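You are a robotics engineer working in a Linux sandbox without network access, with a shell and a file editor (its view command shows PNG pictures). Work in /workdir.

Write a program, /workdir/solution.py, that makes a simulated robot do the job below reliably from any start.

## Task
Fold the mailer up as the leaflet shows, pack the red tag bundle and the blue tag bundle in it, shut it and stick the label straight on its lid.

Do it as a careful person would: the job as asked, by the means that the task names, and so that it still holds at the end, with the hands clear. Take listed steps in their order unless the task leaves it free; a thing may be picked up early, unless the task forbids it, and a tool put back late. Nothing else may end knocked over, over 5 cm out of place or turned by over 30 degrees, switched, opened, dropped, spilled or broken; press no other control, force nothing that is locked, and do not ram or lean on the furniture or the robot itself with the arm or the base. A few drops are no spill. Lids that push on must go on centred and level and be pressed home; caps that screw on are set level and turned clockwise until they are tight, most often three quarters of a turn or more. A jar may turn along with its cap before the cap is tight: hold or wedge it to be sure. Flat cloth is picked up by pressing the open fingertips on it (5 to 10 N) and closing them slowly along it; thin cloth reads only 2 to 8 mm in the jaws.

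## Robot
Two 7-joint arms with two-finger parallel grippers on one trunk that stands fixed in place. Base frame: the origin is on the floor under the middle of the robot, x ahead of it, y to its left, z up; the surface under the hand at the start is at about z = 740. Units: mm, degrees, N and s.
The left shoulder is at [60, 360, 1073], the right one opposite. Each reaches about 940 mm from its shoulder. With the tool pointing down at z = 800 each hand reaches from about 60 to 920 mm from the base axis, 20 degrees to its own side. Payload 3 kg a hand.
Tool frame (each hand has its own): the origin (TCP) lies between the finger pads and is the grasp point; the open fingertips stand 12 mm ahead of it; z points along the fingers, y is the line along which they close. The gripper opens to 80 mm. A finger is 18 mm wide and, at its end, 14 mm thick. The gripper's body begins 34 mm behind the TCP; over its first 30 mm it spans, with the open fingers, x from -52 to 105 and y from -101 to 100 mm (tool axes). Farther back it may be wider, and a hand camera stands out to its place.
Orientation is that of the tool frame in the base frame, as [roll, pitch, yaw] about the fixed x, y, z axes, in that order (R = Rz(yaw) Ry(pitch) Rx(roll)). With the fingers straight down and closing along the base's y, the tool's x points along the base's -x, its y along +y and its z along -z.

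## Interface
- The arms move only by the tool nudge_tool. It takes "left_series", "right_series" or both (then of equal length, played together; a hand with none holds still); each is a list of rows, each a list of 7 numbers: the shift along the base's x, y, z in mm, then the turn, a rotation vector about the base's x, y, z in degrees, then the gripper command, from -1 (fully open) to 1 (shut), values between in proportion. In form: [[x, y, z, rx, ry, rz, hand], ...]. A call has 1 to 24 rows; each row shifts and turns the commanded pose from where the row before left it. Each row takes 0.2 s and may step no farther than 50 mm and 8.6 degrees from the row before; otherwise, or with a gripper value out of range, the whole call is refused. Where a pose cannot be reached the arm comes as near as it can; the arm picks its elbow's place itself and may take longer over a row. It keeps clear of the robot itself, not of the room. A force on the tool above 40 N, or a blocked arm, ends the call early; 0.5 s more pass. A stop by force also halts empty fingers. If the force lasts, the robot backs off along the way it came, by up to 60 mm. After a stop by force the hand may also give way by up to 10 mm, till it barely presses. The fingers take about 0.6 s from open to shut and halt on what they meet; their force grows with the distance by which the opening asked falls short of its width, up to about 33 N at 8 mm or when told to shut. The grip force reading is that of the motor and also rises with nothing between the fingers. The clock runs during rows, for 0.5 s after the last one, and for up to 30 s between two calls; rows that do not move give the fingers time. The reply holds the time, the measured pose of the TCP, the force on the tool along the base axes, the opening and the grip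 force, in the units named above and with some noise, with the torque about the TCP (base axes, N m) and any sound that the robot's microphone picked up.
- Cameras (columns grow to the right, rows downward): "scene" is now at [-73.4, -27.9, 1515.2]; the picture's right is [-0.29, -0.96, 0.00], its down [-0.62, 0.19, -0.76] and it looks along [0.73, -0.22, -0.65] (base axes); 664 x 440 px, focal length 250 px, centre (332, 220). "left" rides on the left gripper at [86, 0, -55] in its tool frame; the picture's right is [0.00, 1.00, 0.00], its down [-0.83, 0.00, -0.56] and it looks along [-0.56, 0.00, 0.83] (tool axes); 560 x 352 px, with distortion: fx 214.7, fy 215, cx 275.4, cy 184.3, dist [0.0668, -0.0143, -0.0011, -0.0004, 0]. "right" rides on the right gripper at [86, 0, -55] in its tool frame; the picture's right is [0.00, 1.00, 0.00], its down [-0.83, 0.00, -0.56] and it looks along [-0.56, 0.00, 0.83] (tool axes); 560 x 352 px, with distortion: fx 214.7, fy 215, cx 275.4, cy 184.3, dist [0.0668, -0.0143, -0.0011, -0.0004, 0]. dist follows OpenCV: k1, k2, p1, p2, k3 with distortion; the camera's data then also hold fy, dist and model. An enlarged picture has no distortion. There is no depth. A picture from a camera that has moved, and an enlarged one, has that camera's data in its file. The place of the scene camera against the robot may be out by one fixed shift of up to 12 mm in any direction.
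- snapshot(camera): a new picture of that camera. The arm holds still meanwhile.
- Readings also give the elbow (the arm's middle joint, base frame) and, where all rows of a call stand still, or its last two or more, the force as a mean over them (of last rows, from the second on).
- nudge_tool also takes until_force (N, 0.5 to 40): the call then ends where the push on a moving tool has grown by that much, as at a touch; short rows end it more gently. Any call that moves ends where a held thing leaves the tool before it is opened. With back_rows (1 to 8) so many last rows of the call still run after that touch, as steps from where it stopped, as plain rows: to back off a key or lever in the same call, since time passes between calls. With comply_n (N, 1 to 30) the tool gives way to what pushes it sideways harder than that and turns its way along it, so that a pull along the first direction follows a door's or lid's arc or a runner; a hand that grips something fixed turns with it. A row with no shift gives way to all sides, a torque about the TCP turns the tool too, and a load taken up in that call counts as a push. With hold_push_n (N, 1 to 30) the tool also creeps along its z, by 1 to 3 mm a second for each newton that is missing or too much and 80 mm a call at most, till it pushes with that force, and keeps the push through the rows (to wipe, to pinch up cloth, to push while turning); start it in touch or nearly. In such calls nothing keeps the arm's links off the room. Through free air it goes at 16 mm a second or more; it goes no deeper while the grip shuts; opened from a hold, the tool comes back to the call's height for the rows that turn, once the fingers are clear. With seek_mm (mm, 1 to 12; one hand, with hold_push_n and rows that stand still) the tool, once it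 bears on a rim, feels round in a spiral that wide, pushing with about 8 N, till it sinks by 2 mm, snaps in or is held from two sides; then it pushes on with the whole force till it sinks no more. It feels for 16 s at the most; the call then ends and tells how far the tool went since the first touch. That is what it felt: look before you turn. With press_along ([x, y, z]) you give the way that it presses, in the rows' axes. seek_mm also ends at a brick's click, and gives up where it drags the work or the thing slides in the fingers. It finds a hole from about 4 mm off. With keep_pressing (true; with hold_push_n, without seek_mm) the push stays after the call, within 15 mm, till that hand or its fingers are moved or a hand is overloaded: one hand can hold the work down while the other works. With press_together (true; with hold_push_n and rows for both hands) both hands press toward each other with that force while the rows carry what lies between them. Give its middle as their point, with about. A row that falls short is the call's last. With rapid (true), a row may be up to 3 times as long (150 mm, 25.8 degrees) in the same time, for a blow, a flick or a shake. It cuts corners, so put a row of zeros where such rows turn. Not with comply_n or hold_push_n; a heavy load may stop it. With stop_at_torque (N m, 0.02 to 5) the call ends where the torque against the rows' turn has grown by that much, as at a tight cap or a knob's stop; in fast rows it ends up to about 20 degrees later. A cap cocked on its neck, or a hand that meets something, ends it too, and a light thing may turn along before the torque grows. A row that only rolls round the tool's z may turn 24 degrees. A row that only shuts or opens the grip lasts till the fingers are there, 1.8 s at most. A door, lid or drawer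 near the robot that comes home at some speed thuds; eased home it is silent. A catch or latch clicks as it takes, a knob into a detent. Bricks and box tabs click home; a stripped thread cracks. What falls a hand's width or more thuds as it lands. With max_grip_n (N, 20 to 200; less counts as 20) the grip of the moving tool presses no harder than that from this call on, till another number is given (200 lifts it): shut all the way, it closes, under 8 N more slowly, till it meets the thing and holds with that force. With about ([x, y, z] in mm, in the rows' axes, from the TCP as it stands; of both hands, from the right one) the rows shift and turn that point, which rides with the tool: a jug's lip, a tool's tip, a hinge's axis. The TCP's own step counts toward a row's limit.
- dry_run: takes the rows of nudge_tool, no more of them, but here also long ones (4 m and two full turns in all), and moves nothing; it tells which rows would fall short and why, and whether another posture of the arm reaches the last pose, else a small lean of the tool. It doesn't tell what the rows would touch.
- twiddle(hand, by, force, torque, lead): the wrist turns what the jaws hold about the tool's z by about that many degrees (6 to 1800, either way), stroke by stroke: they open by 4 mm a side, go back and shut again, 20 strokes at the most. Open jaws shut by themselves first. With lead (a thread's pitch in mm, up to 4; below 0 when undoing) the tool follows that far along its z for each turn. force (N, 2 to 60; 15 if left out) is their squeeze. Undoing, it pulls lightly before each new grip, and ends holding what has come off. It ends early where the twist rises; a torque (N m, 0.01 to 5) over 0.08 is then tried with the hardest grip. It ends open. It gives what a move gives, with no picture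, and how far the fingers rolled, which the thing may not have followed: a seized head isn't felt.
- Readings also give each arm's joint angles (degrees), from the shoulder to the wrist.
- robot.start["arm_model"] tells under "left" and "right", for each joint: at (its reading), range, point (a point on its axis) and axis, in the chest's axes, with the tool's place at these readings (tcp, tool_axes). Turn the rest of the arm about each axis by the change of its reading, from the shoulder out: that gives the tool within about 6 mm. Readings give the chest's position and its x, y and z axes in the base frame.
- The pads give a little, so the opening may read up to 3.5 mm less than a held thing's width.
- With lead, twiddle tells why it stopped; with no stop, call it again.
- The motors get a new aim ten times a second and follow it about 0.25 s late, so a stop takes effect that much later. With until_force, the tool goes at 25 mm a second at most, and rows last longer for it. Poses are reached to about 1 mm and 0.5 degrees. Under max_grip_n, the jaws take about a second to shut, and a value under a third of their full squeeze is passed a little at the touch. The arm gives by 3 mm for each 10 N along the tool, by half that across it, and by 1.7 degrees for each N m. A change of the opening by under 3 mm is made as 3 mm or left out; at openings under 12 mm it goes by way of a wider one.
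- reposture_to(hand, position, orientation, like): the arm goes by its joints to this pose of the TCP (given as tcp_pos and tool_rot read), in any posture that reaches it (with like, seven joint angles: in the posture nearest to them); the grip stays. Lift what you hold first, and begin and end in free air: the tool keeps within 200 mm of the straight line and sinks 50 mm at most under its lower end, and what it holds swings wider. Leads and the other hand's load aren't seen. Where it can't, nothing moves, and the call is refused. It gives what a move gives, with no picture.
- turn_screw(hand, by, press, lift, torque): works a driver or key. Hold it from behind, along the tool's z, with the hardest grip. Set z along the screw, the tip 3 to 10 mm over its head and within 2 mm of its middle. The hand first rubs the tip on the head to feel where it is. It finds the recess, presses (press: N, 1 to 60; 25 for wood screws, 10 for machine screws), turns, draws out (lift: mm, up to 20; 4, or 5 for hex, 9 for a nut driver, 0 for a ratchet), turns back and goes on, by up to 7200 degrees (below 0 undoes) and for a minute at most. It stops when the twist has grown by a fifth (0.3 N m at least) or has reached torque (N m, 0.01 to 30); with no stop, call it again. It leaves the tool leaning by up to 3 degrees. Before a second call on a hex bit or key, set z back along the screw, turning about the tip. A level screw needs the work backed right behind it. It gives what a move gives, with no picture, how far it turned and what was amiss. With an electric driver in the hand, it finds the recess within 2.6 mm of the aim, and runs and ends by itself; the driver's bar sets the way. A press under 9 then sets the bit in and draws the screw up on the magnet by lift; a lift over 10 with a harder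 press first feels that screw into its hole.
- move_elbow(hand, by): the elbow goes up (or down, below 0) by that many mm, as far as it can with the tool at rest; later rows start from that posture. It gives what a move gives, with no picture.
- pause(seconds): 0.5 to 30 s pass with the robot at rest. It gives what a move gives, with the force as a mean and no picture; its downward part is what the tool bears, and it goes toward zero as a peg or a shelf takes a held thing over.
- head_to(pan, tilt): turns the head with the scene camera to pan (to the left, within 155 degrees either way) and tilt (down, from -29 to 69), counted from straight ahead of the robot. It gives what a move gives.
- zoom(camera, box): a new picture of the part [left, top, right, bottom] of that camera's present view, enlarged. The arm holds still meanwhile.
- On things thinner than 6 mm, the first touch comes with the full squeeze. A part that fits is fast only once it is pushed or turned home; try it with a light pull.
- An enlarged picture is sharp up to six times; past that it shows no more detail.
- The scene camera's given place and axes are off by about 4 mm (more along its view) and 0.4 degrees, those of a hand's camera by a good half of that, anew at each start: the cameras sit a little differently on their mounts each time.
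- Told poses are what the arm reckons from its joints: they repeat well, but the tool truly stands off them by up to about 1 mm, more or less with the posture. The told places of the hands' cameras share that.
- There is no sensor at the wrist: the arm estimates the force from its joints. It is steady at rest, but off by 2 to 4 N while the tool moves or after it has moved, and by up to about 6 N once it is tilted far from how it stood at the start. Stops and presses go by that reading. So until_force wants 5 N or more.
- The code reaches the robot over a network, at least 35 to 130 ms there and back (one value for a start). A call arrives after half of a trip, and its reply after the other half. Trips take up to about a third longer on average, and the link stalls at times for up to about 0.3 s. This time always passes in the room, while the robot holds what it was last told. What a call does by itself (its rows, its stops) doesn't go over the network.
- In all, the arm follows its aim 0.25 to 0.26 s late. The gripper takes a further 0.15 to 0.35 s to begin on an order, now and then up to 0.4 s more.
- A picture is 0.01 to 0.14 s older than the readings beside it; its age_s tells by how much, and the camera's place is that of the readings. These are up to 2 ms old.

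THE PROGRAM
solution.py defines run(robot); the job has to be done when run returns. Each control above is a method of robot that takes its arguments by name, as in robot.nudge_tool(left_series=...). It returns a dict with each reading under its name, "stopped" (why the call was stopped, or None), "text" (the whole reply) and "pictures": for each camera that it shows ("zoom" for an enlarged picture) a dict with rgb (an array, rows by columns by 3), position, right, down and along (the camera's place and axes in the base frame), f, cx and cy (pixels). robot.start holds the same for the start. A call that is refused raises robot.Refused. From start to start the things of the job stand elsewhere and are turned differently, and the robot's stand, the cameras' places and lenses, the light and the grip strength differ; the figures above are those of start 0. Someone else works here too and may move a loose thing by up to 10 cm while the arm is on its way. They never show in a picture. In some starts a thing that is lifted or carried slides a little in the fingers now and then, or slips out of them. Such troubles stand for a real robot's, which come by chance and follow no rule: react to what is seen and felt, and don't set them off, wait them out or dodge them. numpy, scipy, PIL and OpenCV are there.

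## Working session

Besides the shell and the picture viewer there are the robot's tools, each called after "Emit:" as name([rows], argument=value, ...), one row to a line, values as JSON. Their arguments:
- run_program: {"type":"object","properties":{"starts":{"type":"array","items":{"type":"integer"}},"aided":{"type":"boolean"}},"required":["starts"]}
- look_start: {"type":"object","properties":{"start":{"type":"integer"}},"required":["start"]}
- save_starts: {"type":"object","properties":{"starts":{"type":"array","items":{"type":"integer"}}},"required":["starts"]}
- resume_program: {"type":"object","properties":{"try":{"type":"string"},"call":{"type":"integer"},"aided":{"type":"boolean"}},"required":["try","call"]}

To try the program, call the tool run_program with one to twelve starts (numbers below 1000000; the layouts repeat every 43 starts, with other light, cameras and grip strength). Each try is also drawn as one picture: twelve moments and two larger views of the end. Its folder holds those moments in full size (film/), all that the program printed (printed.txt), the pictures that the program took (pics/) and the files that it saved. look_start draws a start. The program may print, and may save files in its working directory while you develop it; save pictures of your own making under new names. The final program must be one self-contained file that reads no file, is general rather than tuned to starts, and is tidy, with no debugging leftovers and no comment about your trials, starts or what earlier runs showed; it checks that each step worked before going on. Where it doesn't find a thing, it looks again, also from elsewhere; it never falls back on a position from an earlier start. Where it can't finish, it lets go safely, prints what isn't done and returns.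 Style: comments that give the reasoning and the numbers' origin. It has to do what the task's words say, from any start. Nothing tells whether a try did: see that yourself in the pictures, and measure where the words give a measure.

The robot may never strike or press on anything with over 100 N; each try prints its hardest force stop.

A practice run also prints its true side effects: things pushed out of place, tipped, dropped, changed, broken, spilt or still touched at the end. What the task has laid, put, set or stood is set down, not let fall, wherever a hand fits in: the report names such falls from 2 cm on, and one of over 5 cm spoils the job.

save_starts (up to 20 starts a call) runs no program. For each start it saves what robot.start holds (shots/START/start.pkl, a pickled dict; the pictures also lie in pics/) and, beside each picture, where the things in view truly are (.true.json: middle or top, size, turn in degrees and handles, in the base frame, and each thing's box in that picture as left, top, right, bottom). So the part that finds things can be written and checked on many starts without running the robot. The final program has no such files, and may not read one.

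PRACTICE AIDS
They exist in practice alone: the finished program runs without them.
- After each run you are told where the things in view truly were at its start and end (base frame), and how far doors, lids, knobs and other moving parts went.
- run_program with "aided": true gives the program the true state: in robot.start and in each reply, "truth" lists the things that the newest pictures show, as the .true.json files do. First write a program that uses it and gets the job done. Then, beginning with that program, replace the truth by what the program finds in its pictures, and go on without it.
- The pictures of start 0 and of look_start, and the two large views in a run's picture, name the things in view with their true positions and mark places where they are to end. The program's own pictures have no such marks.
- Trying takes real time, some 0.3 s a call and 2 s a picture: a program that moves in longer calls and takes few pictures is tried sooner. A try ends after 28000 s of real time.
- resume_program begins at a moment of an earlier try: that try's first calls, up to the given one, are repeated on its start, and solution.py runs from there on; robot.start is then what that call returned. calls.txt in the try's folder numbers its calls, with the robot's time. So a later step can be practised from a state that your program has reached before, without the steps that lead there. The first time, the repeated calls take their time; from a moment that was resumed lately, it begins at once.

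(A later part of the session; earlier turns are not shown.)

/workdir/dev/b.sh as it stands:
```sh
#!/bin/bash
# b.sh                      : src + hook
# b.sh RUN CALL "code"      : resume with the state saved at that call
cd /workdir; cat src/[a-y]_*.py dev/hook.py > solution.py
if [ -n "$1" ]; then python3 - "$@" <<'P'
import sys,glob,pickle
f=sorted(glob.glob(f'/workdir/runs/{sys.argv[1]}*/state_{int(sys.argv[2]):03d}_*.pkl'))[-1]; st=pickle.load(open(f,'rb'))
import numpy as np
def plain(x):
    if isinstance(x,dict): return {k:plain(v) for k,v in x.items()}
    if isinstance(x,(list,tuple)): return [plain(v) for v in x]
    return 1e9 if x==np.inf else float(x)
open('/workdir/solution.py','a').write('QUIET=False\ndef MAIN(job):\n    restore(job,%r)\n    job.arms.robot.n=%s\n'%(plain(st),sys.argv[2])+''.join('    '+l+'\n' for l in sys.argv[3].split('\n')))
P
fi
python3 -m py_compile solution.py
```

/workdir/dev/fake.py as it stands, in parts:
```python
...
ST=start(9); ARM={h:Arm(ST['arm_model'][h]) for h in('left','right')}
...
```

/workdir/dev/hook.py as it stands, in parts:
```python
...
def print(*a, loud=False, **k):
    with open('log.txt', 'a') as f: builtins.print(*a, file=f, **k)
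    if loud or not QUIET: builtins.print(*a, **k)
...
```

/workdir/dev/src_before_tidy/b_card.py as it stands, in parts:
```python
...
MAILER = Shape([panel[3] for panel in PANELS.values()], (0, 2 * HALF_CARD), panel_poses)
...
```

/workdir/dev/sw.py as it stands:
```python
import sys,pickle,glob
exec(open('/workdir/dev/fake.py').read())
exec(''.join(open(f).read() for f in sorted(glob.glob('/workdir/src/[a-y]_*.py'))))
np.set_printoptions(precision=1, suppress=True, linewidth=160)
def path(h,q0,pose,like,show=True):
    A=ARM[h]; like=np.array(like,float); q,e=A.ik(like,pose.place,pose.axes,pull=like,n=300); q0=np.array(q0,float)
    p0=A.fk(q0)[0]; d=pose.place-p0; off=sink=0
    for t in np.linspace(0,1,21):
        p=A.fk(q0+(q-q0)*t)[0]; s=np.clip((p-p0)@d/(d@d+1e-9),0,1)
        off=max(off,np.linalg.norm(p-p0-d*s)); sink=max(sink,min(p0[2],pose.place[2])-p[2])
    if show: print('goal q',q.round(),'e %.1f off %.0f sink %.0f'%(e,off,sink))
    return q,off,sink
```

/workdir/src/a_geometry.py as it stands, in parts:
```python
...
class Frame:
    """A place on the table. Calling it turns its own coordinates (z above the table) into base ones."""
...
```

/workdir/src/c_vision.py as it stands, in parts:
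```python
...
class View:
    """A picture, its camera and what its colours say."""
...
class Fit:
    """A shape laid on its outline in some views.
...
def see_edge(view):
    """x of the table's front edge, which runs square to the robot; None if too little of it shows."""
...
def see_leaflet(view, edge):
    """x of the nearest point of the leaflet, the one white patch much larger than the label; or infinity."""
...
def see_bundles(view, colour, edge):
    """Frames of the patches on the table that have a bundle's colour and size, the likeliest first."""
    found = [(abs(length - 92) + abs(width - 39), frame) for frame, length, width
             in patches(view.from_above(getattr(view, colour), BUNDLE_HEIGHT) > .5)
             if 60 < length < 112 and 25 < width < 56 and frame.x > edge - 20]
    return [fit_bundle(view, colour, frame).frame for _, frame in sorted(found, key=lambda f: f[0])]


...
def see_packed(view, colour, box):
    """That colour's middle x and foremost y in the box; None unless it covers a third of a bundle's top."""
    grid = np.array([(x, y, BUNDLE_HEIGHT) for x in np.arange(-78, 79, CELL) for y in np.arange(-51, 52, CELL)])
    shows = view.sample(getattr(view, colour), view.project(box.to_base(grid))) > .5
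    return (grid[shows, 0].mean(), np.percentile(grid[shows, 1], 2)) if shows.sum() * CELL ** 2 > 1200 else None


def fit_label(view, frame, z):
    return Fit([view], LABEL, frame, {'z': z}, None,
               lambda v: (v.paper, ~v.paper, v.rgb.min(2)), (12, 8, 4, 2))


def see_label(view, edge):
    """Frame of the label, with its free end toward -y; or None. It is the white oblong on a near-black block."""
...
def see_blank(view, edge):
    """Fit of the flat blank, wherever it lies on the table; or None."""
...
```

Emit:
run_program(starts=[289,290,296,297,304,313,318], aided=true)

```text
start 289: the program ran to its end; ended at 778 s after 379 calls; force stops 0; side effects: none; picture: runs/219_start289/film.png
truly, at the start (base frame, mm): mailer middle [608.0, -138.0, 741.0], turned 46.0 degrees; red tag bundle middle [538.0, 344.0, 748.0], turned -116.0 degrees; mailer inside top [606.0, -135.0, 743.0], turned 46.0 degrees; blue tag bundle middle [716.0, 241.0, 748.0], turned -28.0 degrees; label middle [608.0, -415.0, 815.0], turned -101.0 degrees; mailer right lid wing middle [560.0, 47.0, 741.0], turned to 0.0 degrees (shut 90.0, open 0.0); mailer left wall top middle [504.0, -244.0, 741.0], turned to 0.0 degrees (shut 90.0, open 0.0); mailer left inner wall middle [482.0, -266.0, 741.0], turned to 0.0 degrees (shut 90.0, open 0.0); mailer left outer wall middle [526.0, -221.0, 741.0], turned to -0.0 degrees (shut 90.0, open 0.0); mailer left front ear middle [590.0, -272.0, 741.0], turned to -0.0 degrees (shut 90.0, open 0.0); mailer tuck flap middle [437.0, 31.0, 741.0], turned to -0.0 degrees (shut 90.0, open 0.0); mailer left back ear middle [474.0, -158.0, 741.0], turned to 0.0 degrees (shut 90.0, open 0.0); mailer lid middle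 [492.0, -23.0, 741.0], turned to -0.0 degrees (shut 90.0, open 0.0); mailer right back ear middle [627.0, -3.0, 741.0], turned to 0.0 degrees (shut 90.0, open 0.0); label feeder middle [648.0, -422.0, 777.0], turned -101.0 degrees; mailer front wall middle [667.0, -195.0, 741.0], turned to 0.0 degrees (shut 90.0, open 0.0)
truly, at the end (base frame, mm): mailer middle [609.0, -60.0, 741.0], turned -112.0 degrees; red tag bundle middle [600.0, -88.0, 751.0], turned -22.0 degrees; mailer inside top [612.0, -62.0, 743.0], turned -112.0 degrees; blue tag bundle middle [622.0, -33.0, 751.0], turned -23.0 degrees; label middle [602.0, -78.0, 798.0], turned -112.0 degrees; head plate middle [590.0, 497.0, 758.0], turned 0.0 degrees; plate rest middle [590.0, 536.0, 746.0], turned -90.0 degrees; label feeder middle [648.0, -422.0, 777.0], turned -101.0 degrees; stripper plate middle [590.0, 575.0, 756.0], turned 0.0 degrees; mailer right wall top middle [577.0, -139.0, 799.0], turned to 88.8 degrees (shut 90.0, open 0.0); mailer right outer wall middle [575.0, -142.0, 770.0], turned to 89.5 degrees (shut 90.0, open 0.0); mailer right front ear middle [548.0, -127.0, 769.0], turned to 89.5 degrees (shut 90.0, open 0.0); mailer right lid wing middle [580.0, -132.0, 775.0], turned to 88.9 degrees (shut 90.0, open 0.0); mailer right inner wall middle [578.0, -136.0, 771.0], turned to 90.5 degrees (shut 90.0, open 0.0); mailer right back ear middle [604.0, -150.0, 768.0], turned to 89.5 degrees (shut 90.0, open 0.0); punch block middle [625.0, 670.0, 762.0], turned -90.0 degrees
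truly, parts that move: mailer right lid wing turns from 90 (shut) to 0 (open) degrees: 0 at the start, -1.3 to 157.8 on the way, 88.9 at the end; mailer left wall top turns from 90 (shut) to 0 (open) degrees: 0 at the start, -2.6 to 99.4 on the way, 90.2 at the end; mailer left inner wall turns from 90 (shut) to 0 (open) degrees: 0 at the start, -2.2 to 100 on the way, 89 at the end; mailer left outer wall turns from 90 (shut) to 0 (open) degrees: -0 at the start, -5.8 to 90.4 on the way, 89.5 at the end; mailer left front ear turns from 90 (shut) to 0 (open) degrees: -0 at the start, -60.5 to 146.5 on the way, 89.5 at the end; mailer tuck flap turns from 90 (shut) to 0 (open) degrees: -0 at the start, -17.4 to 118.1 on the way, 88 at the end; mailer left back ear turns from 90 (shut) to 0 (open) degrees: 0 at the start, -1.1 to 128.7 on the way, 89.5 at the end; mailer lid turns from 90 (shut) to 0 (open) degrees: -0 at the start, -46.5 to 91.5 on the way, 91.5 at the end
END lid 91.5 label 19.3,0.3,0.3 [796.0, 800.0]

start 290: the program ran to its end; ended at 870 s after 413 calls; force stops 1, the hardest at 40 N; side effects: none; picture: runs/219_start290/film.png
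truly, at the start (base frame, mm): mailer middle [653.0, -91.0, 741.0], turned 39.0 degrees; red tag bundle middle [558.0, 207.0, 748.0], turned -74.0 degrees; mailer inside top [650.0, -88.0, 743.0], turned 39.0 degrees; blue tag bundle middle [763.0, 221.0, 748.0], turned -38.0 degrees; label middle [772.0, -404.0, 815.0], turned -94.0 degrees; mailer left front ear middle [618.0, -222.0, 741.0], turned to -0.0 degrees (shut 90.0, open 0.0); mailer left inner wall middle [512.0, -203.0, 741.0], turned to 0.0 degrees (shut 90.0, open 0.0); mailer left wall top middle [536.0, -184.0, 741.0], turned to 0.0 degrees (shut 90.0, open 0.0); mailer left outer wall middle [561.0, -164.0, 741.0], turned to -0.0 degrees (shut 90.0, open 0.0); mailer front wall middle [704.0, -155.0, 741.0], turned to 0.0 degrees (shut 90.0, open 0.0); mailer left back ear middle [517.0, -95.0, 741.0], turned to 0.0 degrees (shut 90.0, open 0.0); label feeder middle [813.0, -407.0, 777.0], turned -94.0 degrees; mailer right lid wing middle [627.0, 99.0, 741.0], turned to 0.0 degrees (shut 90.0, open 0.0); mailer tuck flap middle [502.0, 97.0, 741.0], turned to -0.0 degrees (shut 90.0, open 0.0); mailer lid middle [551.0, 37.0, 741.0], turned to -0.0 degrees (shut 90.0, open 0.0); mailer right back ear middle [687.0, 40.0, 741.0], turned to 0.0 degrees (shut 90.0, open 0.0)
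truly, at the end (base frame, mm): mailer middle [600.0, -54.0, 741.0], turned -111.0 degrees; red tag bundle middle [585.0, -83.0, 751.0], turned -20.0 degrees; mailer inside top [604.0, -55.0, 743.0], turned -111.0 degrees; blue tag bundle middle [609.0, -24.0, 751.0], turned -25.0 degrees; label middle [598.0, -73.0, 798.0], turned -109.0 degrees; hole punch middle [585.0, 570.0, 770.0], turned -90.0 degrees; hole punch middle [630.0, 570.0, 770.0], turned -90.0 degrees; stripper plate middle [640.0, 475.0, 756.0], turned 0.0 degrees; head plate middle [640.0, 397.0, 758.0], turned 0.0 degrees; plate rest middle [640.0, 436.0, 746.0], turned -90.0 degrees; hole punch middle [675.0, 570.0, 770.0], turned -90.0 degrees; mailer right wall top middle [570.0, -133.0, 799.0], turned to 90.0 degrees (shut 90.0, open 0.0); punch block middle [675.0, 570.0, 762.0], turned -90.0 degrees; stop pin middle [720.0, 570.0, 788.0], turned -90.0 degrees; mailer right outer wall middle [569.0, -136.0, 770.0], turned to 89.5 degrees (shut 90.0, open 0.0); mailer right lid wing middle [573.0, -126.0, 775.0], turned to 88.9 degrees (shut 90.0, open 0.0)
truly, parts that move: mailer left front ear turns from 90 (shut) to 0 (open) degrees: -0 at the start, -64.2 to 148.9 on the way, 89.5 at the end; mailer left inner wall turns from 90 (shut) to 0 (open) degrees: 0 at the start, -1.8 to 111.6 on the way, 89 at the end; mailer left wall top turns from 90 (shut) to 0 (open) degrees: 0 at the start, -2.2 to 99.3 on the way, 90.3 at the end; mailer left outer wall turns from 90 (shut) to 0 (open) degrees: -0 at the start, -4.9 to 90.4 on the way, 89.5 at the end; mailer front wall turns from 90 (shut) to 0 (open) degrees: 0 at the start, 0 to 159 on the way, 89.3 at the end; mailer left back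 ear turns from 90 (shut) to 0 (open) degrees: 0 at the start, -1.2 to 130.7 on the way, 89.5 at the end; mailer right lid wing turns from 90 (shut) to 0 (open) degrees: 0 at the start, -1.4 to 154 on the way, 88.9 at the end; mailer tuck flap turns from 90 (shut) to 0 (open) degrees: -0 at the start, -15.8 to 118.1 on the way, 88 at the end
   !243 row 8 (left hand): F passed its limit at 40 N (the readings are from after the stop); 
END lid 91.5 label 18.8,3.9,1.8 [796.0, 800.0]

start 296: the program ran to its end; ended at 760 s after 372 calls; force stops 2, the hardest at 40 N; side effects: none; picture: runs/219_start296/film.png
truly, at the start (base frame, mm): mailer middle [437.0, -98.0, 741.0], turned -55.0 degrees; red tag bundle middle [378.0, 174.0, 748.0], turned 42.0 degrees; mailer inside top [440.0, -96.0, 743.0], turned -55.0 degrees; blue tag bundle middle [551.0, 240.0, 748.0], turned 172.0 degrees; label middle [624.0, -447.0, 815.0], turned -115.0 degrees; mailer right inner wall middle [539.0, -247.0, 741.0], turned to 0.0 degrees (shut 90.0, open 0.0); mailer right wall top middle [522.0, -221.0, 741.0], turned to 0.0 degrees (shut 90.0, open 0.0); label feeder middle [660.0, -464.0, 777.0], turned -115.0 degrees; mailer right outer wall middle [504.0, -195.0, 741.0], turned to -0.0 degrees (shut 90.0, open 0.0); mailer right back ear middle [566.0, -142.0, 741.0], turned to 0.0 degrees (shut 90.0, open 0.0); mailer right front ear middle [432.0, -234.0, 741.0], turned to -0.0 degrees (shut 90.0, open 0.0); mailer right lid wing middle [628.0, -86.0, 741.0], turned to 0.0 degrees (shut 90.0, open 0.0); mailer leaflet middle [855.0, -115.0, 873.0], turned -89.0 degrees; mailer left lid wing middle [517.0, 75.0, 741.0], turned to 0.0 degrees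 (shut 90.0, open 0.0); head plate middle [490.0, 397.0, 758.0], turned 0.0 degrees; mailer back wall middle [505.0, -51.0, 741.0], turned to -0.0 degrees (shut 90.0, open 0.0)
truly, at the end (base frame, mm): mailer middle [536.0, -53.0, 741.0], turned -109.0 degrees; red tag bundle middle [531.0, -83.0, 751.0], turned 160.0 degrees; mailer inside top [540.0, -54.0, 743.0], turned -109.0 degrees; blue tag bundle middle [551.0, -26.0, 751.0], turned 161.0 degrees; label middle [530.0, -70.0, 799.0], turned -109.0 degrees; hole punch middle [480.0, 570.0, 770.0], turned -90.0 degrees; hole punch middle [525.0, 570.0, 770.0], turned -90.0 degrees; stripper plate middle [490.0, 475.0, 756.0], turned 0.0 degrees; stop pin middle [570.0, 570.0, 788.0], turned -90.0 degrees; head plate middle [490.0, 397.0, 758.0], turned 0.0 degrees; plate rest middle [490.0, 436.0, 746.0], turned -90.0 degrees; punch block middle [525.0, 570.0, 762.0], turned -90.0 degrees; stop pin middle [615.0, 570.0, 788.0], turned -90.0 degrees; label feeder middle [660.0, -464.0, 777.0], turned -115.0 degrees; mailer right wall top middle [508.0, -133.0, 799.0], turned to 88.5 degrees (shut 90.0, open 0.0); mailer right outer wall middle [507.0, -137.0, 770.0], turned to 89.5 degrees (shut 90.0, open 0.0)
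truly, parts that move: mailer right inner wall turns from 90 (shut) to 0 (open) degrees: 0 at the start, -1.9 to 111.2 on the way, 90.8 at the end; mailer right wall top turns from 90 (shut) to 0 (open) degrees: 0 at the start, -2.3 to 94.2 on the way, 88.5 at the end; mailer right outer wall turns from 90 (shut) to 0 (open) degrees: -0 at the start, -5.2 to 90.4 on the way, 89.5 at the end; mailer right back ear turns from 90 (shut) to 0 (open) degrees: 0 at the start, -6.7 to 130.9 on the way, 89.5 at the end; mailer right front ear turns from 90 (shut) to 0 (open) degrees: -0 at the start, -57.3 to 148.6 on the way, 89.5 at the end; mailer right lid wing turns from 90 (shut) to 0 (open) degrees: 0 at the start, -1.3 to 160.2 on the way, 88.9 at the end; mailer left lid wing turns from 90 (shut) to 0 (open) degrees: 0 at the start, -1.5 to 160.9 on the way, 89.3 at the end; mailer back wall turns from 90 (shut) to 0 (open) degrees: -0 at the start, -0 to 91.3 on the way, 91 at the end
   !164 row 8 (right hand): F passed its limit at 40 N (the readings are from after the stop); 
END lid 91.5 label 18.0,0.1,0.6 [797.0, 800.0]

start 297: the program ran to its end; ended at 800 s after 362 calls; force stops 0; side effects: none; picture: runs/219_start297/film.png
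truly, at the start (base frame, mm): mailer middle [521.0, -156.0, 741.0], turned -102.0 degrees; red tag bundle middle [504.0, 138.0, 748.0], turned -29.0 degrees; mailer inside top [525.0, -156.0, 743.0], turned -102.0 degrees; blue tag bundle middle [681.0, 197.0, 748.0], turned -118.0 degrees; label middle [515.0, -558.0, 815.0], turned -86.0 degrees; mailer right back ear middle [577.0, -279.0, 741.0], turned to 0.0 degrees (shut 90.0, open 0.0); mailer right lid wing middle [661.0, -286.0, 741.0], turned to 0.0 degrees (shut 90.0, open 0.0); mailer right inner wall middle [483.0, -332.0, 741.0], turned to 0.0 degrees (shut 90.0, open 0.0); mailer right wall top middle [490.0, -301.0, 741.0], turned to 0.0 degrees (shut 90.0, open 0.0); mailer right outer wall middle [496.0, -270.0, 741.0], turned to -0.0 degrees (shut 90.0, open 0.0); mailer left inner wall middle [559.0, 20.0, 741.0], turned to 0.0 degrees (shut 90.0, open 0.0); label feeder middle [555.0, -555.0, 777.0], turned -86.0 degrees; mailer back wall middle [602.0, -173.0, 741.0], turned to -0.0 degrees (shut 90.0, open 0.0); mailer lid middle [681.0, -190.0, 741.0], turned to -0.0 degrees (shut 90.0, open 0.0); mailer left wall top middle [552.0, -10.0, 741.0], turned to 0.0 degrees (shut 90.0, open 0.0); mailer right front ear middle [419.0, -245.0, 741.0], turned to -0.0 degrees (shut 90.0, open 0.0)
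truly, at the end (base frame, mm): mailer middle [571.0, -51.0, 741.0], turned -109.0 degrees; red tag bundle middle [566.0, -81.0, 751.0], turned -20.0 degrees; mailer inside top [574.0, -53.0, 743.0], turned -109.0 degrees; blue tag bundle middle [586.0, -23.0, 751.0], turned -19.0 degrees; label middle [564.0, -69.0, 798.0], turned -109.0 degrees; hole punch middle [485.0, 520.0, 770.0], turned -90.0 degrees; hole punch middle [530.0, 520.0, 770.0], turned -90.0 degrees; hole punch middle [575.0, 520.0, 770.0], turned -90.0 degrees; stop pin middle [620.0, 520.0, 788.0], turned -90.0 degrees; stripper plate middle [540.0, 425.0, 756.0], turned 0.0 degrees; punch block middle [575.0, 520.0, 762.0], turned -90.0 degrees; plate rest middle [540.0, 386.0, 746.0], turned -90.0 degrees; head plate middle [540.0, 347.0, 758.0], turned 0.0 degrees; stop pin middle [665.0, 520.0, 788.0], turned -90.0 degrees; label feeder middle [555.0, -555.0, 777.0], turned -86.0 degrees; mailer right wall top middle [543.0, -132.0, 799.0], turned to 86.6 degrees (shut 90.0, open 0.0)
truly, parts that move: mailer right back ear turns from 90 (shut) to 0 (open) degrees: 0 at the start, -6.8 to 134.1 on the way, 89.5 at the end; mailer right lid wing turns from 90 (shut) to 0 (open) degrees: 0 at the start, -1.4 to 160 on the way, 90.6 at the end; mailer right inner wall turns from 90 (shut) to 0 (open) degrees: 0 at the start, -2.1 to 111.9 on the way, 92.7 at the end; mailer right wall top turns from 90 (shut) to 0 (open) degrees: 0 at the start, -2.6 to 98.7 on the way, 86.6 at the end; mailer right outer wall turns from 90 (shut) to 0 (open) degrees: -0 at the start, -5.9 to 90.4 on the way, 89.5 at the end; mailer left inner wall turns from 90 (shut) to 0 (open) degrees: 0 at the start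, -2.1 to 106.3 on the way, 89.4 at the end; mailer back wall turns from 90 (shut) to 0 (open) degrees: -0 at the start, -0 to 91.3 on the way, 91 at the end; mailer lid turns from 90 (shut) to 0 (open) degrees: -0 at the start, -46.5 to 91.5 on the way, 91.5 at the end
END lid 91.5 label 18.3,-1.1,-0.2 [796.0, 800.0]

start 304: the program ran to its end; ended at 737 s after 363 calls; force stops 0; side effects: none; picture: runs/219_start304/film.png
truly, at the start (base frame, mm): mailer middle [592.0, -66.0, 741.0], turned 5.0 degrees; red tag bundle middle [485.0, 238.0, 748.0], turned -124.0 degrees; mailer inside top [592.0, -62.0, 743.0], turned 5.0 degrees; blue tag bundle middle [722.0, 291.0, 748.0], turned -43.0 degrees; label middle [659.0, -448.0, 815.0], turned -98.0 degrees; mailer tuck flap middle [572.0, 173.0, 741.0], turned to -0.0 degrees (shut 90.0, open 0.0); mailer right lid wing middle [676.0, 105.0, 741.0], turned to 0.0 degrees (shut 90.0, open 0.0); mailer lid middle [578.0, 97.0, 741.0], turned to -0.0 degrees (shut 90.0, open 0.0); mailer right back ear middle [694.0, 24.0, 741.0], turned to 0.0 degrees (shut 90.0, open 0.0); mailer back wall middle [585.0, 16.0, 741.0], turned to -0.0 degrees (shut 90.0, open 0.0); mailer left lid wing middle [481.0, 89.0, 741.0], turned to 0.0 degrees (shut 90.0, open 0.0); mailer front wall middle [599.0, -148.0, 741.0], turned to 0.0 degrees (shut 90.0, open 0.0); mailer left front ear middle [491.0, -156.0, 741.0], turned to -0.0 degrees (shut 90.0, open 0.0); head plate middle [590.0, 447.0, 758.0], turned 0.0 degrees; mailer right outer wall middle [709.0, -57.0, 741.0], turned to -0.0 degrees (shut 90.0, open 0.0); label feeder middle [699.0, -453.0, 777.0], turned -98.0 degrees
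truly, at the end (base frame, mm): mailer middle [609.0, -58.0, 741.0], turned -110.0 degrees; red tag bundle middle [603.0, -86.0, 751.0], turned -21.0 degrees; mailer inside top [613.0, -59.0, 743.0], turned -110.0 degrees; blue tag bundle middle [624.0, -29.0, 751.0], turned -20.0 degrees; label middle [603.0, -74.0, 798.0], turned -111.0 degrees; head plate middle [590.0, 447.0, 758.0], turned 0.0 degrees; stripper plate middle [590.0, 525.0, 756.0], turned 0.0 degrees; plate rest middle [590.0, 486.0, 746.0], turned -90.0 degrees; hole punch middle [625.0, 620.0, 770.0], turned -90.0 degrees; punch block middle [625.0, 620.0, 762.0], turned -90.0 degrees; stop pin middle [670.0, 620.0, 788.0], turned -90.0 degrees; mailer right wall top middle [579.0, -138.0, 799.0], turned to 89.5 degrees (shut 90.0, open 0.0); label feeder middle [699.0, -453.0, 777.0], turned -98.0 degrees; mailer right outer wall middle [578.0, -141.0, 770.0], turned to 89.5 degrees (shut 90.0, open 0.0); mailer right front ear middle [551.0, -127.0, 769.0], turned to 89.5 degrees (shut 90.0, open 0.0); mailer right lid wing middle [583.0, -131.0, 775.0], turned to 88.9 degrees (shut 90.0, open 0.0)
truly, parts that move: mailer tuck flap turns from 90 (shut) to 0 (open) degrees: -0 at the start, -17.2 to 115.5 on the way, 88 at the end; mailer right lid wing turns from 90 (shut) to 0 (open) degrees: 0 at the start, -1.3 to 159.4 on the way, 88.9 at the end; mailer lid turns from 90 (shut) to 0 (open) degrees: -0 at the start, -46.2 to 91.5 on the way, 91.5 at the end; mailer right back ear turns from 90 (shut) to 0 (open) degrees: 0 at the start, -6.9 to 129.5 on the way, 89.5 at the end; mailer back wall turns from 90 (shut) to 0 (open) degrees: -0 at the start, -0 to 91.3 on the way, 91 at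 the end; mailer left lid wing turns from 90 (shut) to 0 (open) degrees: 0 at the start, -1.3 to 156.1 on the way, 88.9 at the end; mailer front wall turns from 90 (shut) to 0 (open) degrees: 0 at the start, 0 to 159 on the way, 89.4 at the end; mailer left front ear turns from 90 (shut) to 0 (open) degrees: -0 at the start, -63.8 to 147.8 on the way, 89.5 at the end
END lid 91.5 label 17.4,-0.9,-0.4 [796.0, 800.0]

start 313: the program ran to its end; ended at 750 s after 356 calls; force stops 0; side effects: none; picture: runs/219_start313/film.png
truly, at the start (base frame, mm): mailer middle [640.0, -126.0, 741.0], turned -131.0 degrees; red tag bundle middle [571.0, 217.0, 748.0], turned 125.0 degrees; mailer inside top [643.0, -129.0, 743.0], turned -131.0 degrees; blue tag bundle middle [614.0, 116.0, 748.0], turned 2.0 degrees; label middle [730.0, -439.0, 815.0], turned -91.0 degrees; mailer left front ear middle [649.0, 9.0, 741.0], turned to -0.0 degrees (shut 90.0, open 0.0); mailer right back ear middle [631.0, -261.0, 741.0], turned to 0.0 degrees (shut 90.0, open 0.0); mailer right lid wing middle [701.0, -307.0, 741.0], turned to 0.0 degrees (shut 90.0, open 0.0); mailer right wall top middle [543.0, -239.0, 741.0], turned to 0.0 degrees (shut 90.0, open 0.0); mailer right inner wall middle [523.0, -263.0, 741.0], turned to 0.0 degrees (shut 90.0, open 0.0); mailer right outer wall middle [564.0, -215.0, 741.0], turned to -0.0 degrees (shut 90.0, open 0.0); mailer front wall middle [578.0, -73.0, 741.0], turned to 0.0 degrees (shut 90.0, open 0.0); mailer back wall middle [703.0, -180.0, 741.0], turned to -0.0 degrees (shut 90.0, open 0.0); label feeder middle [771.0, -440.0, 777.0], turned -91.0 degrees; mailer lid middle [764.0, -233.0, 741.0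], turned to -0.0 degrees (shut 90.0, open 0.0); mailer left wall top middle [737.0, -13.0, 741.0], turned to 0.0 degrees (shut 90.0, open 0.0)
truly, at the end (base frame, mm): mailer middle [602.0, -59.0, 741.0], turned -115.0 degrees; red tag bundle middle [593.0, -91.0, 751.0], turned 155.0 degrees; mailer inside top [606.0, -61.0, 743.0], turned -115.0 degrees; blue tag bundle middle [619.0, -36.0, 751.0], turned -23.0 degrees; label middle [595.0, -76.0, 798.0], turned -114.0 degrees; mailer right wall top middle [566.0, -137.0, 799.0], turned to 90.1 degrees (shut 90.0, open 0.0); head plate middle [690.0, 447.0, 758.0], turned 0.0 degrees; stripper plate middle [690.0, 525.0, 756.0], turned 0.0 degrees; hole punch middle [680.0, 620.0, 770.0], turned -90.0 degrees; plate rest middle [690.0, 486.0, 746.0], turned -90.0 degrees; mailer right outer wall middle [565.0, -140.0, 770.0], turned to 89.5 degrees (shut 90.0, open 0.0); mailer right lid wing middle [570.0, -130.0, 775.0], turned to 88.9 degrees (shut 90.0, open 0.0); mailer right back ear middle [594.0, -149.0, 768.0], turned to 89.5 degrees (shut 90.0, open 0.0); mailer right inner wall middle [568.0, -133.0, 771.0], turned to 89.2 degrees (shut 90.0, open 0.0); mailer right front ear middle [539.0, -124.0, 769.0], turned to 89.5 degrees (shut 90.0, open 0.0); hole punch middle [725.0, 620.0, 770.0], turned -90.0 degrees
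truly, parts that move: mailer left front ear turns from 90 (shut) to 0 (open) degrees: -0 at the start, -62.8 to 144 on the way, 89.5 at the end; mailer right back ear turns from 90 (shut) to 0 (open) degrees: 0 at the start, -7.4 to 136 on the way, 89.5 at the end; mailer right lid wing turns from 90 (shut) to 0 (open) degrees: 0 at the start, -1.4 to 155.5 on the way, 88.9 at the end; mailer right wall top turns from 90 (shut) to 0 (open) degrees: 0 at the start, -1.5 to 98.6 on the way, 90.1 at the end; mailer right inner wall turns from 90 (shut) to 0 (open) degrees: 0 at the start, -1.1 to 101.2 on the way, 89.2 at the end; mailer right outer wall turns from 90 (shut) to 0 (open) degrees: -0 at the start, -4.2 to 90.4 on the way, 89.5 at the end; mailer front wall turns from 90 (shut) to 0 (open) degrees: 0 at the start, 0 to 158.6 on the way, 89.4 at the end; mailer back wall turns from 90 (shut) to 0 (open) degrees: -0 at the start, -0 to 91.3 on the way, 91 at the end
   !88 right hand out of reach, approached as far as the arm can: row 1
END lid 91.5 label 17.9,-0.5,0.9 [796.0, 800.0]

start 318: the program ran to its end; ended at 752 s after 337 calls; force stops 1, the hardest at 40 N; side effects: none; picture: runs/219_start318/film.png
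truly, at the start (base frame, mm): mailer middle [592.0, -167.0, 741.0], turned -101.0 degrees; red tag bundle middle [693.0, 151.0, 748.0], turned 84.0 degrees; mailer inside top [596.0, -168.0, 743.0], turned -101.0 degrees; blue tag bundle middle [815.0, -2.0, 748.0], turned 145.0 degrees; label middle [795.0, -522.0, 815.0], turned -74.0 degrees; mailer right front ear middle [492.0, -258.0, 741.0], turned to -0.0 degrees (shut 90.0, open 0.0); mailer left inner wall middle [626.0, 10.0, 741.0], turned to 0.0 degrees (shut 90.0, open 0.0); mailer right wall top middle [564.0, -313.0, 741.0], turned to 0.0 degrees (shut 90.0, open 0.0); mailer right inner wall middle [558.0, -344.0, 741.0], turned to 0.0 degrees (shut 90.0, open 0.0); mailer left wall top middle [620.0, -21.0, 741.0], turned to 0.0 degrees (shut 90.0, open 0.0); mailer right outer wall middle [570.0, -282.0, 741.0], turned to -0.0 degrees (shut 90.0, open 0.0); mailer front wall middle [512.0, -151.0, 741.0], turned to 0.0 degrees (shut 90.0, open 0.0); mailer left outer wall middle [614.0, -52.0, 741.0], turned to -0.0 degrees (shut 90.0, open 0.0); head plate middle [690.0, 347.0, 758.0], turned 0.0 degrees; mailer left front ear middle [533.0, -45.0, 741.0], turned to -0.0 degrees (shut 90.0, open 0.0); mailer left back ear middle [692.0, -76.0, 741.0], turned to 0.0 degrees (shut 90.0, open 0.0)
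truly, at the end (base frame, mm): mailer middle [611.0, -64.0, 741.0], turned -107.0 degrees; red tag bundle middle [603.0, -94.0, 751.0], turned 163.0 degrees; mailer inside top [615.0, -65.0, 743.0], turned -107.0 degrees; blue tag bundle middle [624.0, -36.0, 751.0], turned 164.0 degrees; label middle [607.0, -89.0, 799.0], turned -106.0 degrees; hole punch middle [635.0, 520.0, 770.0], turned -90.0 degrees; hole punch middle [680.0, 520.0, 770.0], turned -90.0 degrees; mailer right wall top middle [587.0, -145.0, 799.0], turned to 89.3 degrees (shut 90.0, open 0.0); stripper plate middle [690.0, 425.0, 756.0], turned 0.0 degrees; hole punch middle [725.0, 520.0, 770.0], turned -90.0 degrees; mailer right outer wall middle [586.0, -148.0, 770.0], turned to 89.5 degrees (shut 90.0, open 0.0); mailer right front ear middle [558.0, -136.0, 769.0], turned to 89.5 degrees (shut 90.0, open 0.0); mailer right lid wing middle [590.0, -138.0, 775.0], turned to 88.9 degrees (shut 90.0, open 0.0); mailer right inner wall middle [588.0, -142.0, 771.0], turned to 90.0 degrees (shut 90.0, open 0.0); plate rest middle [690.0, 386.0, 746.0], turned -90.0 degrees; head plate middle [690.0, 347.0, 758.0], turned 0.0 degrees
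truly, parts that move: mailer right front ear turns from 90 (shut) to 0 (open) degrees: -0 at the start, -55.8 to 146.9 on the way, 89.5 at the end; mailer left inner wall turns from 90 (shut) to 0 (open) degrees: 0 at the start, -2.2 to 99.2 on the way, 90 at the end; mailer right wall top turns from 90 (shut) to 0 (open) degrees: 0 at the start, -2.3 to 91.4 on the way, 89.3 at the end; mailer right inner wall turns from 90 (shut) to 0 (open) degrees: 0 at the start, -1.9 to 111.7 on the way, 90 at the end; mailer left wall top turns from 90 (shut) to 0 (open) degrees: 0 at the start, -2.6 to 99.4 on the way, 89.2 at the end; mailer right outer wall turns from 90 (shut) to 0 (open) degrees: -0 at the start, -5.4 to 90.4 on the way, 89.5 at the end; mailer front wall turns from 90 (shut) to 0 (open) degrees: 0 at the start, 0 to 156.5 on the way, 89.4 at the end; mailer left outer wall turns from 90 (shut) to 0 (open) degrees: -0 at the start, -5.8 to 90.5 on the way, 89.5 at the end
   !69 right hand out of reach, approached as far as the arm can: row 1
   !139 row 8 (right hand): F passed its limit at 40 N (the readings are from after the stop); 
END lid 91.5 label 25.4,2.4,0.7 [797.0, 800.0]
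```

```bash
cd /workdir; ls runs/219_start313 | grep -E 'crease_tuck|_fill|_shut'; C=$(ls runs/219_start313 | grep crease_tuck | sed 's/state_0*\([0-9]*\)_.*/\1/'); echo $C; dev/b.sh 219_start313 $C "
global QUIET; QUIET=True
a=job.arms
grip=job.take_bundle('red',0); slot=Frame(*job.box(-60,-135)[:2], job.box.yaw-60)
a.go('left',[a.aim['left'].raised(60), job.carrying(grip,Frame(*job.box(-260,-135)[:2],slot.yaw),60), job.carrying(grip,slot,60)],step=30)
job.let_go()
print('let go',a.pose('left').place,a.opening('left'),a.pose('right').place,loud=True)
job.rest('left'); job.rest('right'); job.seek_bundle('red'); print('red at',job.box.to_own(job.bundles['red'].origin),loud=True)
job.fill(); print('filled, box',job.box,loud=True)
f=job.lower_lid; n=[0]
def bad():
    n[0]+=1; go=a.go; c=[0]
    def g(*x,**k):
        c[0]+=1
        if n[0]==1 and c[0]==4: raise Trouble('forced')
        go(*x,**k)
    a.go=g
    try: print('attempt',n[0],{k:round(v) for k,v in job.folds.items() if k in('lid','tuck','left wing','right wing')},loud=True); f()
    finally: a.go=go
job.lower_lid=bad
job.shut(); peek(job,'shut',hs=''); print(_folds(a.robot),loud=True)
"
```

```text
state_243_crease_tuck.pkl
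state_290_fill.pkl
state_312_shut.pkl
243
```

```bash
cd /workdir; cat > /tmp/t5.py <<'P'
exec(open('/workdir/dev/sw.py').read())
import warnings; warnings.simplefilter('error')
for cam in ('scene','left'):
  for name,rgb in (('black',0),('grey',128),('green',(50,90,60)),('card',(150,120,80)),('white',255)):
    d=dict(ST['pictures'][cam]); d['rgb']=np.zeros_like(d['rgb'])+np.array(rgb,np.uint8); v=View(d); out=[]
    for n,f in (('edge',lambda:see_edge(v)),('leaf',lambda:see_leaflet(v,385)),('bund',lambda:see_bundles(v,'red',385)),('packed',lambda:see_packed(v,'red',Frame(500,0,0))),('label',lambda:see_label(v,385)),('blank',lambda:see_blank(v,385)),('fit',lambda:Fit([v],MAILER,Frame(550,300,0),{'lid':3},{'lid':3}).support),('far',lambda:Fit([v],MAILER,Frame(-900,3000,0)).support),('fl',lambda:fit_label(v,Frame(550,300,0),75).support)):
        try: out.append('%s=%s'%(n,f()))
        except Exception as e: out.append('%s !! %r'%(n,e))
    print(cam,name,*out)
P
python3 /tmp/t5.py 2>&1 | cut -c1-220
```

```text
scene black edge=None leaf=inf bund=[] packed=None label=None blank=None fit=0 far=0 fl=0
scene grey edge=None leaf=486.0 bund=[] packed=None label=None blank=None fit=0 far=0 fl=0
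scene green edge=None leaf=inf bund=[] packed=None label=None blank=None fit=0 far=0 fl=0
scene card edge=None leaf=inf bund=[] packed=None label=None blank=None fit=0 far=0 fl=0
scene white edge=None leaf=486.0 bund=[] packed=None label=None blank=None fit=0 far=0 fl=0
left black edge=None leaf=inf bund=[] packed=None label=None blank=None fit=0 far=0 fl=0
left grey edge=None leaf=486.0 bund=[] packed=None label=None blank=None fit=0 far=0 fl=0
left green edge=None leaf=inf bund=[] packed=None label=None blank=None fit=0 far=0 fl=0
left card edge=None leaf=inf bund=[] packed=None label=None blank=None fit=0 far=0 fl=0
left white edge=None leaf=486.0 bund=[] packed=None label=None blank=None fit=0 far=0 fl=0
```

Emit:
resume_program(try="runs/219_start313", call=243, aided=true)

```text
start 313: the program ran to its end; ended at 584 s after 36 calls; force stops 0; side effects: order pack on the floor; order pack was dropped, not set down; red tag bundle was let fall 68 cm into its place; picture: runs/220_start313/film.png
truly, at the start (base frame, mm): mailer middle [640.0, -126.0, 741.0], turned -131.0 degrees; red tag bundle middle [571.0, 217.0, 748.0], turned 125.0 degrees; mailer inside top [643.0, -129.0, 743.0], turned -131.0 degrees; blue tag bundle middle [614.0, 116.0, 748.0], turned 2.0 degrees; label middle [730.0, -439.0, 815.0], turned -91.0 degrees; mailer left front ear middle [649.0, 9.0, 741.0], turned to -0.0 degrees (shut 90.0, open 0.0); mailer right back ear middle [631.0, -261.0, 741.0], turned to 0.0 degrees (shut 90.0, open 0.0); mailer right lid wing middle [701.0, -307.0, 741.0], turned to 0.0 degrees (shut 90.0, open 0.0); mailer right wall top middle [543.0, -239.0, 741.0], turned to 0.0 degrees (shut 90.0, open 0.0); mailer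 right inner wall middle [523.0, -263.0, 741.0], turned to 0.0 degrees (shut 90.0, open 0.0); mailer right outer wall middle [564.0, -215.0, 741.0], turned to -0.0 degrees (shut 90.0, open 0.0); mailer front wall middle [578.0, -73.0, 741.0], turned to 0.0 degrees (shut 90.0, open 0.0); mailer back wall middle [703.0, -180.0, 741.0], turned to -0.0 degrees (shut 90.0, open 0.0); label feeder middle [771.0, -440.0, 777.0], turned -91.0 degrees; mailer lid middle [764.0, -233.0, 741.0], turned to -0.0 degrees (shut 90.0, open 0.0); mailer left wall top middle [737.0, -13.0, 741.0], turned to 0.0 degrees (shut 90.0, open 0.0)
truly, at the end (base frame, mm): mailer middle [592.0, -55.0, 741.0], turned -108.0 degrees; red tag bundle middle [459.0, 57.0, 46.0], turned 124.0 degrees; mailer inside top [596.0, -56.0, 743.0], turned -108.0 degrees; blue tag bundle middle [535.0, 377.0, 748.0], turned -90.0 degrees; label middle [730.0, -439.0, 815.0], turned -91.0 degrees; mailer right lid wing middle [610.0, -143.0, 855.0], turned to 87.2 degrees (shut 90.0, open 0.0); hole punch middle [635.0, 620.0, 770.0], turned -90.0 degrees; mailer right wall top middle [565.0, -136.0, 799.0], turned to 89.8 degrees (shut 90.0, open 0.0); head plate middle [690.0, 447.0, 758.0], turned 0.0 degrees; stripper plate middle [690.0, 525.0, 756.0], turned 0.0 degrees; hole punch middle [680.0, 620.0, 770.0], turned -90.0 degrees; plate rest middle [690.0, 486.0, 746.0], turned -90.0 degrees; mailer right outer wall middle [564.0, -139.0, 770.0], turned to 89.5 degrees (shut 90.0, open 0.0); mailer tuck flap middle [647.0, -73.0, 918.0], turned to 58.6 degrees (shut 90.0, open 0.0); hole punch middle [725.0, 620.0, 770.0], turned -90.0 degrees; mailer lid middle [653.0, -75.0, 850.0], turned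 to -13.4 degrees (shut 90.0, open 0.0)
truly, parts that move: mailer left front ear turns from 90 (shut) to 0 (open) degrees: -0 at the start, -62.8 to 144 on the way, 89.5 at the end; mailer right back ear turns from 90 (shut) to 0 (open) degrees: 0 at the start, -7.4 to 136 on the way, 89.5 at the end; mailer right lid wing turns from 90 (shut) to 0 (open) degrees: 0 at the start, -1.4 to 155.5 on the way, 87.2 at the end; mailer right wall top turns from 90 (shut) to 0 (open) degrees: 0 at the start, -1.5 to 98.6 on the way, 89.8 at the end; mailer right inner wall turns from 90 (shut) to 0 (open) degrees: 0 at the start, -1.1 to 101.2 on the way, 89.5 at the end; mailer right outer wall turns from 90 (shut) to 0 (open) degrees: -0 at the start, -4.2 to 90.4 on the way, 89.5 at the end; mailer front wall turns from 90 (shut) to 0 (open) degrees: 0 at the start, 0 to 158.6 on the way, 89.5 at the end; mailer back wall turns from 90 (shut) to 0 (open) degrees: -0 at the start, -0 to 91 on the way, 90.8 at the end
   !252 heard: thud
let go [478.6  49.1 999.7] 57.4 [ 469.7 -369.9 1070. ]
TROUBLE 276 the red bundle is nowhere to be seen [('seek_bundle', 766), ('seek', 754)]
left [-455.7 -276.4  290.3] [-2.1 -0.2  0.3] 80.0 [-13. -18.  -2. 145.  -1.  53. -14.]
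right [340.8 -11.4 290.1] [0.2 0.5 0.4] 80.0 [ -3. -21.   1. 147.   0.  54.  -2.]
```

```bash
cd /workdir; wc -l src/*; cat dev/b.sh; ls runs | tail -20
```

```text
   82 src/a_geometry.py
  100 src/b_card.py
  284 src/c_vision.py
  242 src/d_robot.py
  820 src/e_job.py
  283 src/f_finish.py
 1811 total
#!/bin/bash
# b.sh                      : src + hook
# b.sh RUN CALL "code"      : resume with the state saved at that call
cd /workdir; cat src/[a-y]_*.py dev/hook.py > solution.py
if [ -n "$1" ]; then python3 - "$@" <<'P'
import sys,glob,pickle
f=sorted(glob.glob(f'/workdir/runs/{sys.argv[1]}*/state_{int(sys.argv[2]):03d}_*.pkl'))[-1]; st=pickle.load(open(f,'rb'))
import numpy as np
def plain(x):
    if isinstance(x,dict): return {k:plain(v) for k,v in x.items()}
    if isinstance(x,(list,tuple)): return [plain(v) for v in x]
    return 1e9 if x==np.inf else float(x)
open('/workdir/solution.py','a').write('QUIET=False\ndef MAIN(job):\n    restore(job,%r)\n    job.arms.robot.n=%s\n'%(plain(st),sys.argv[2])+''.join('    '+l+'\n' for l in sys.argv[3].split('\n')))
P
fi
python3 -m py_compile solution.py
216_start217
216_start262
216_start263
216_start265
216_start268
217_start265
218_start269
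218_start273
218_start277
218_start279
218_start286
218_start308
219_start289
219_start290
219_start296
219_start297
219_start304
219_start313
219_start318
220_start313
```

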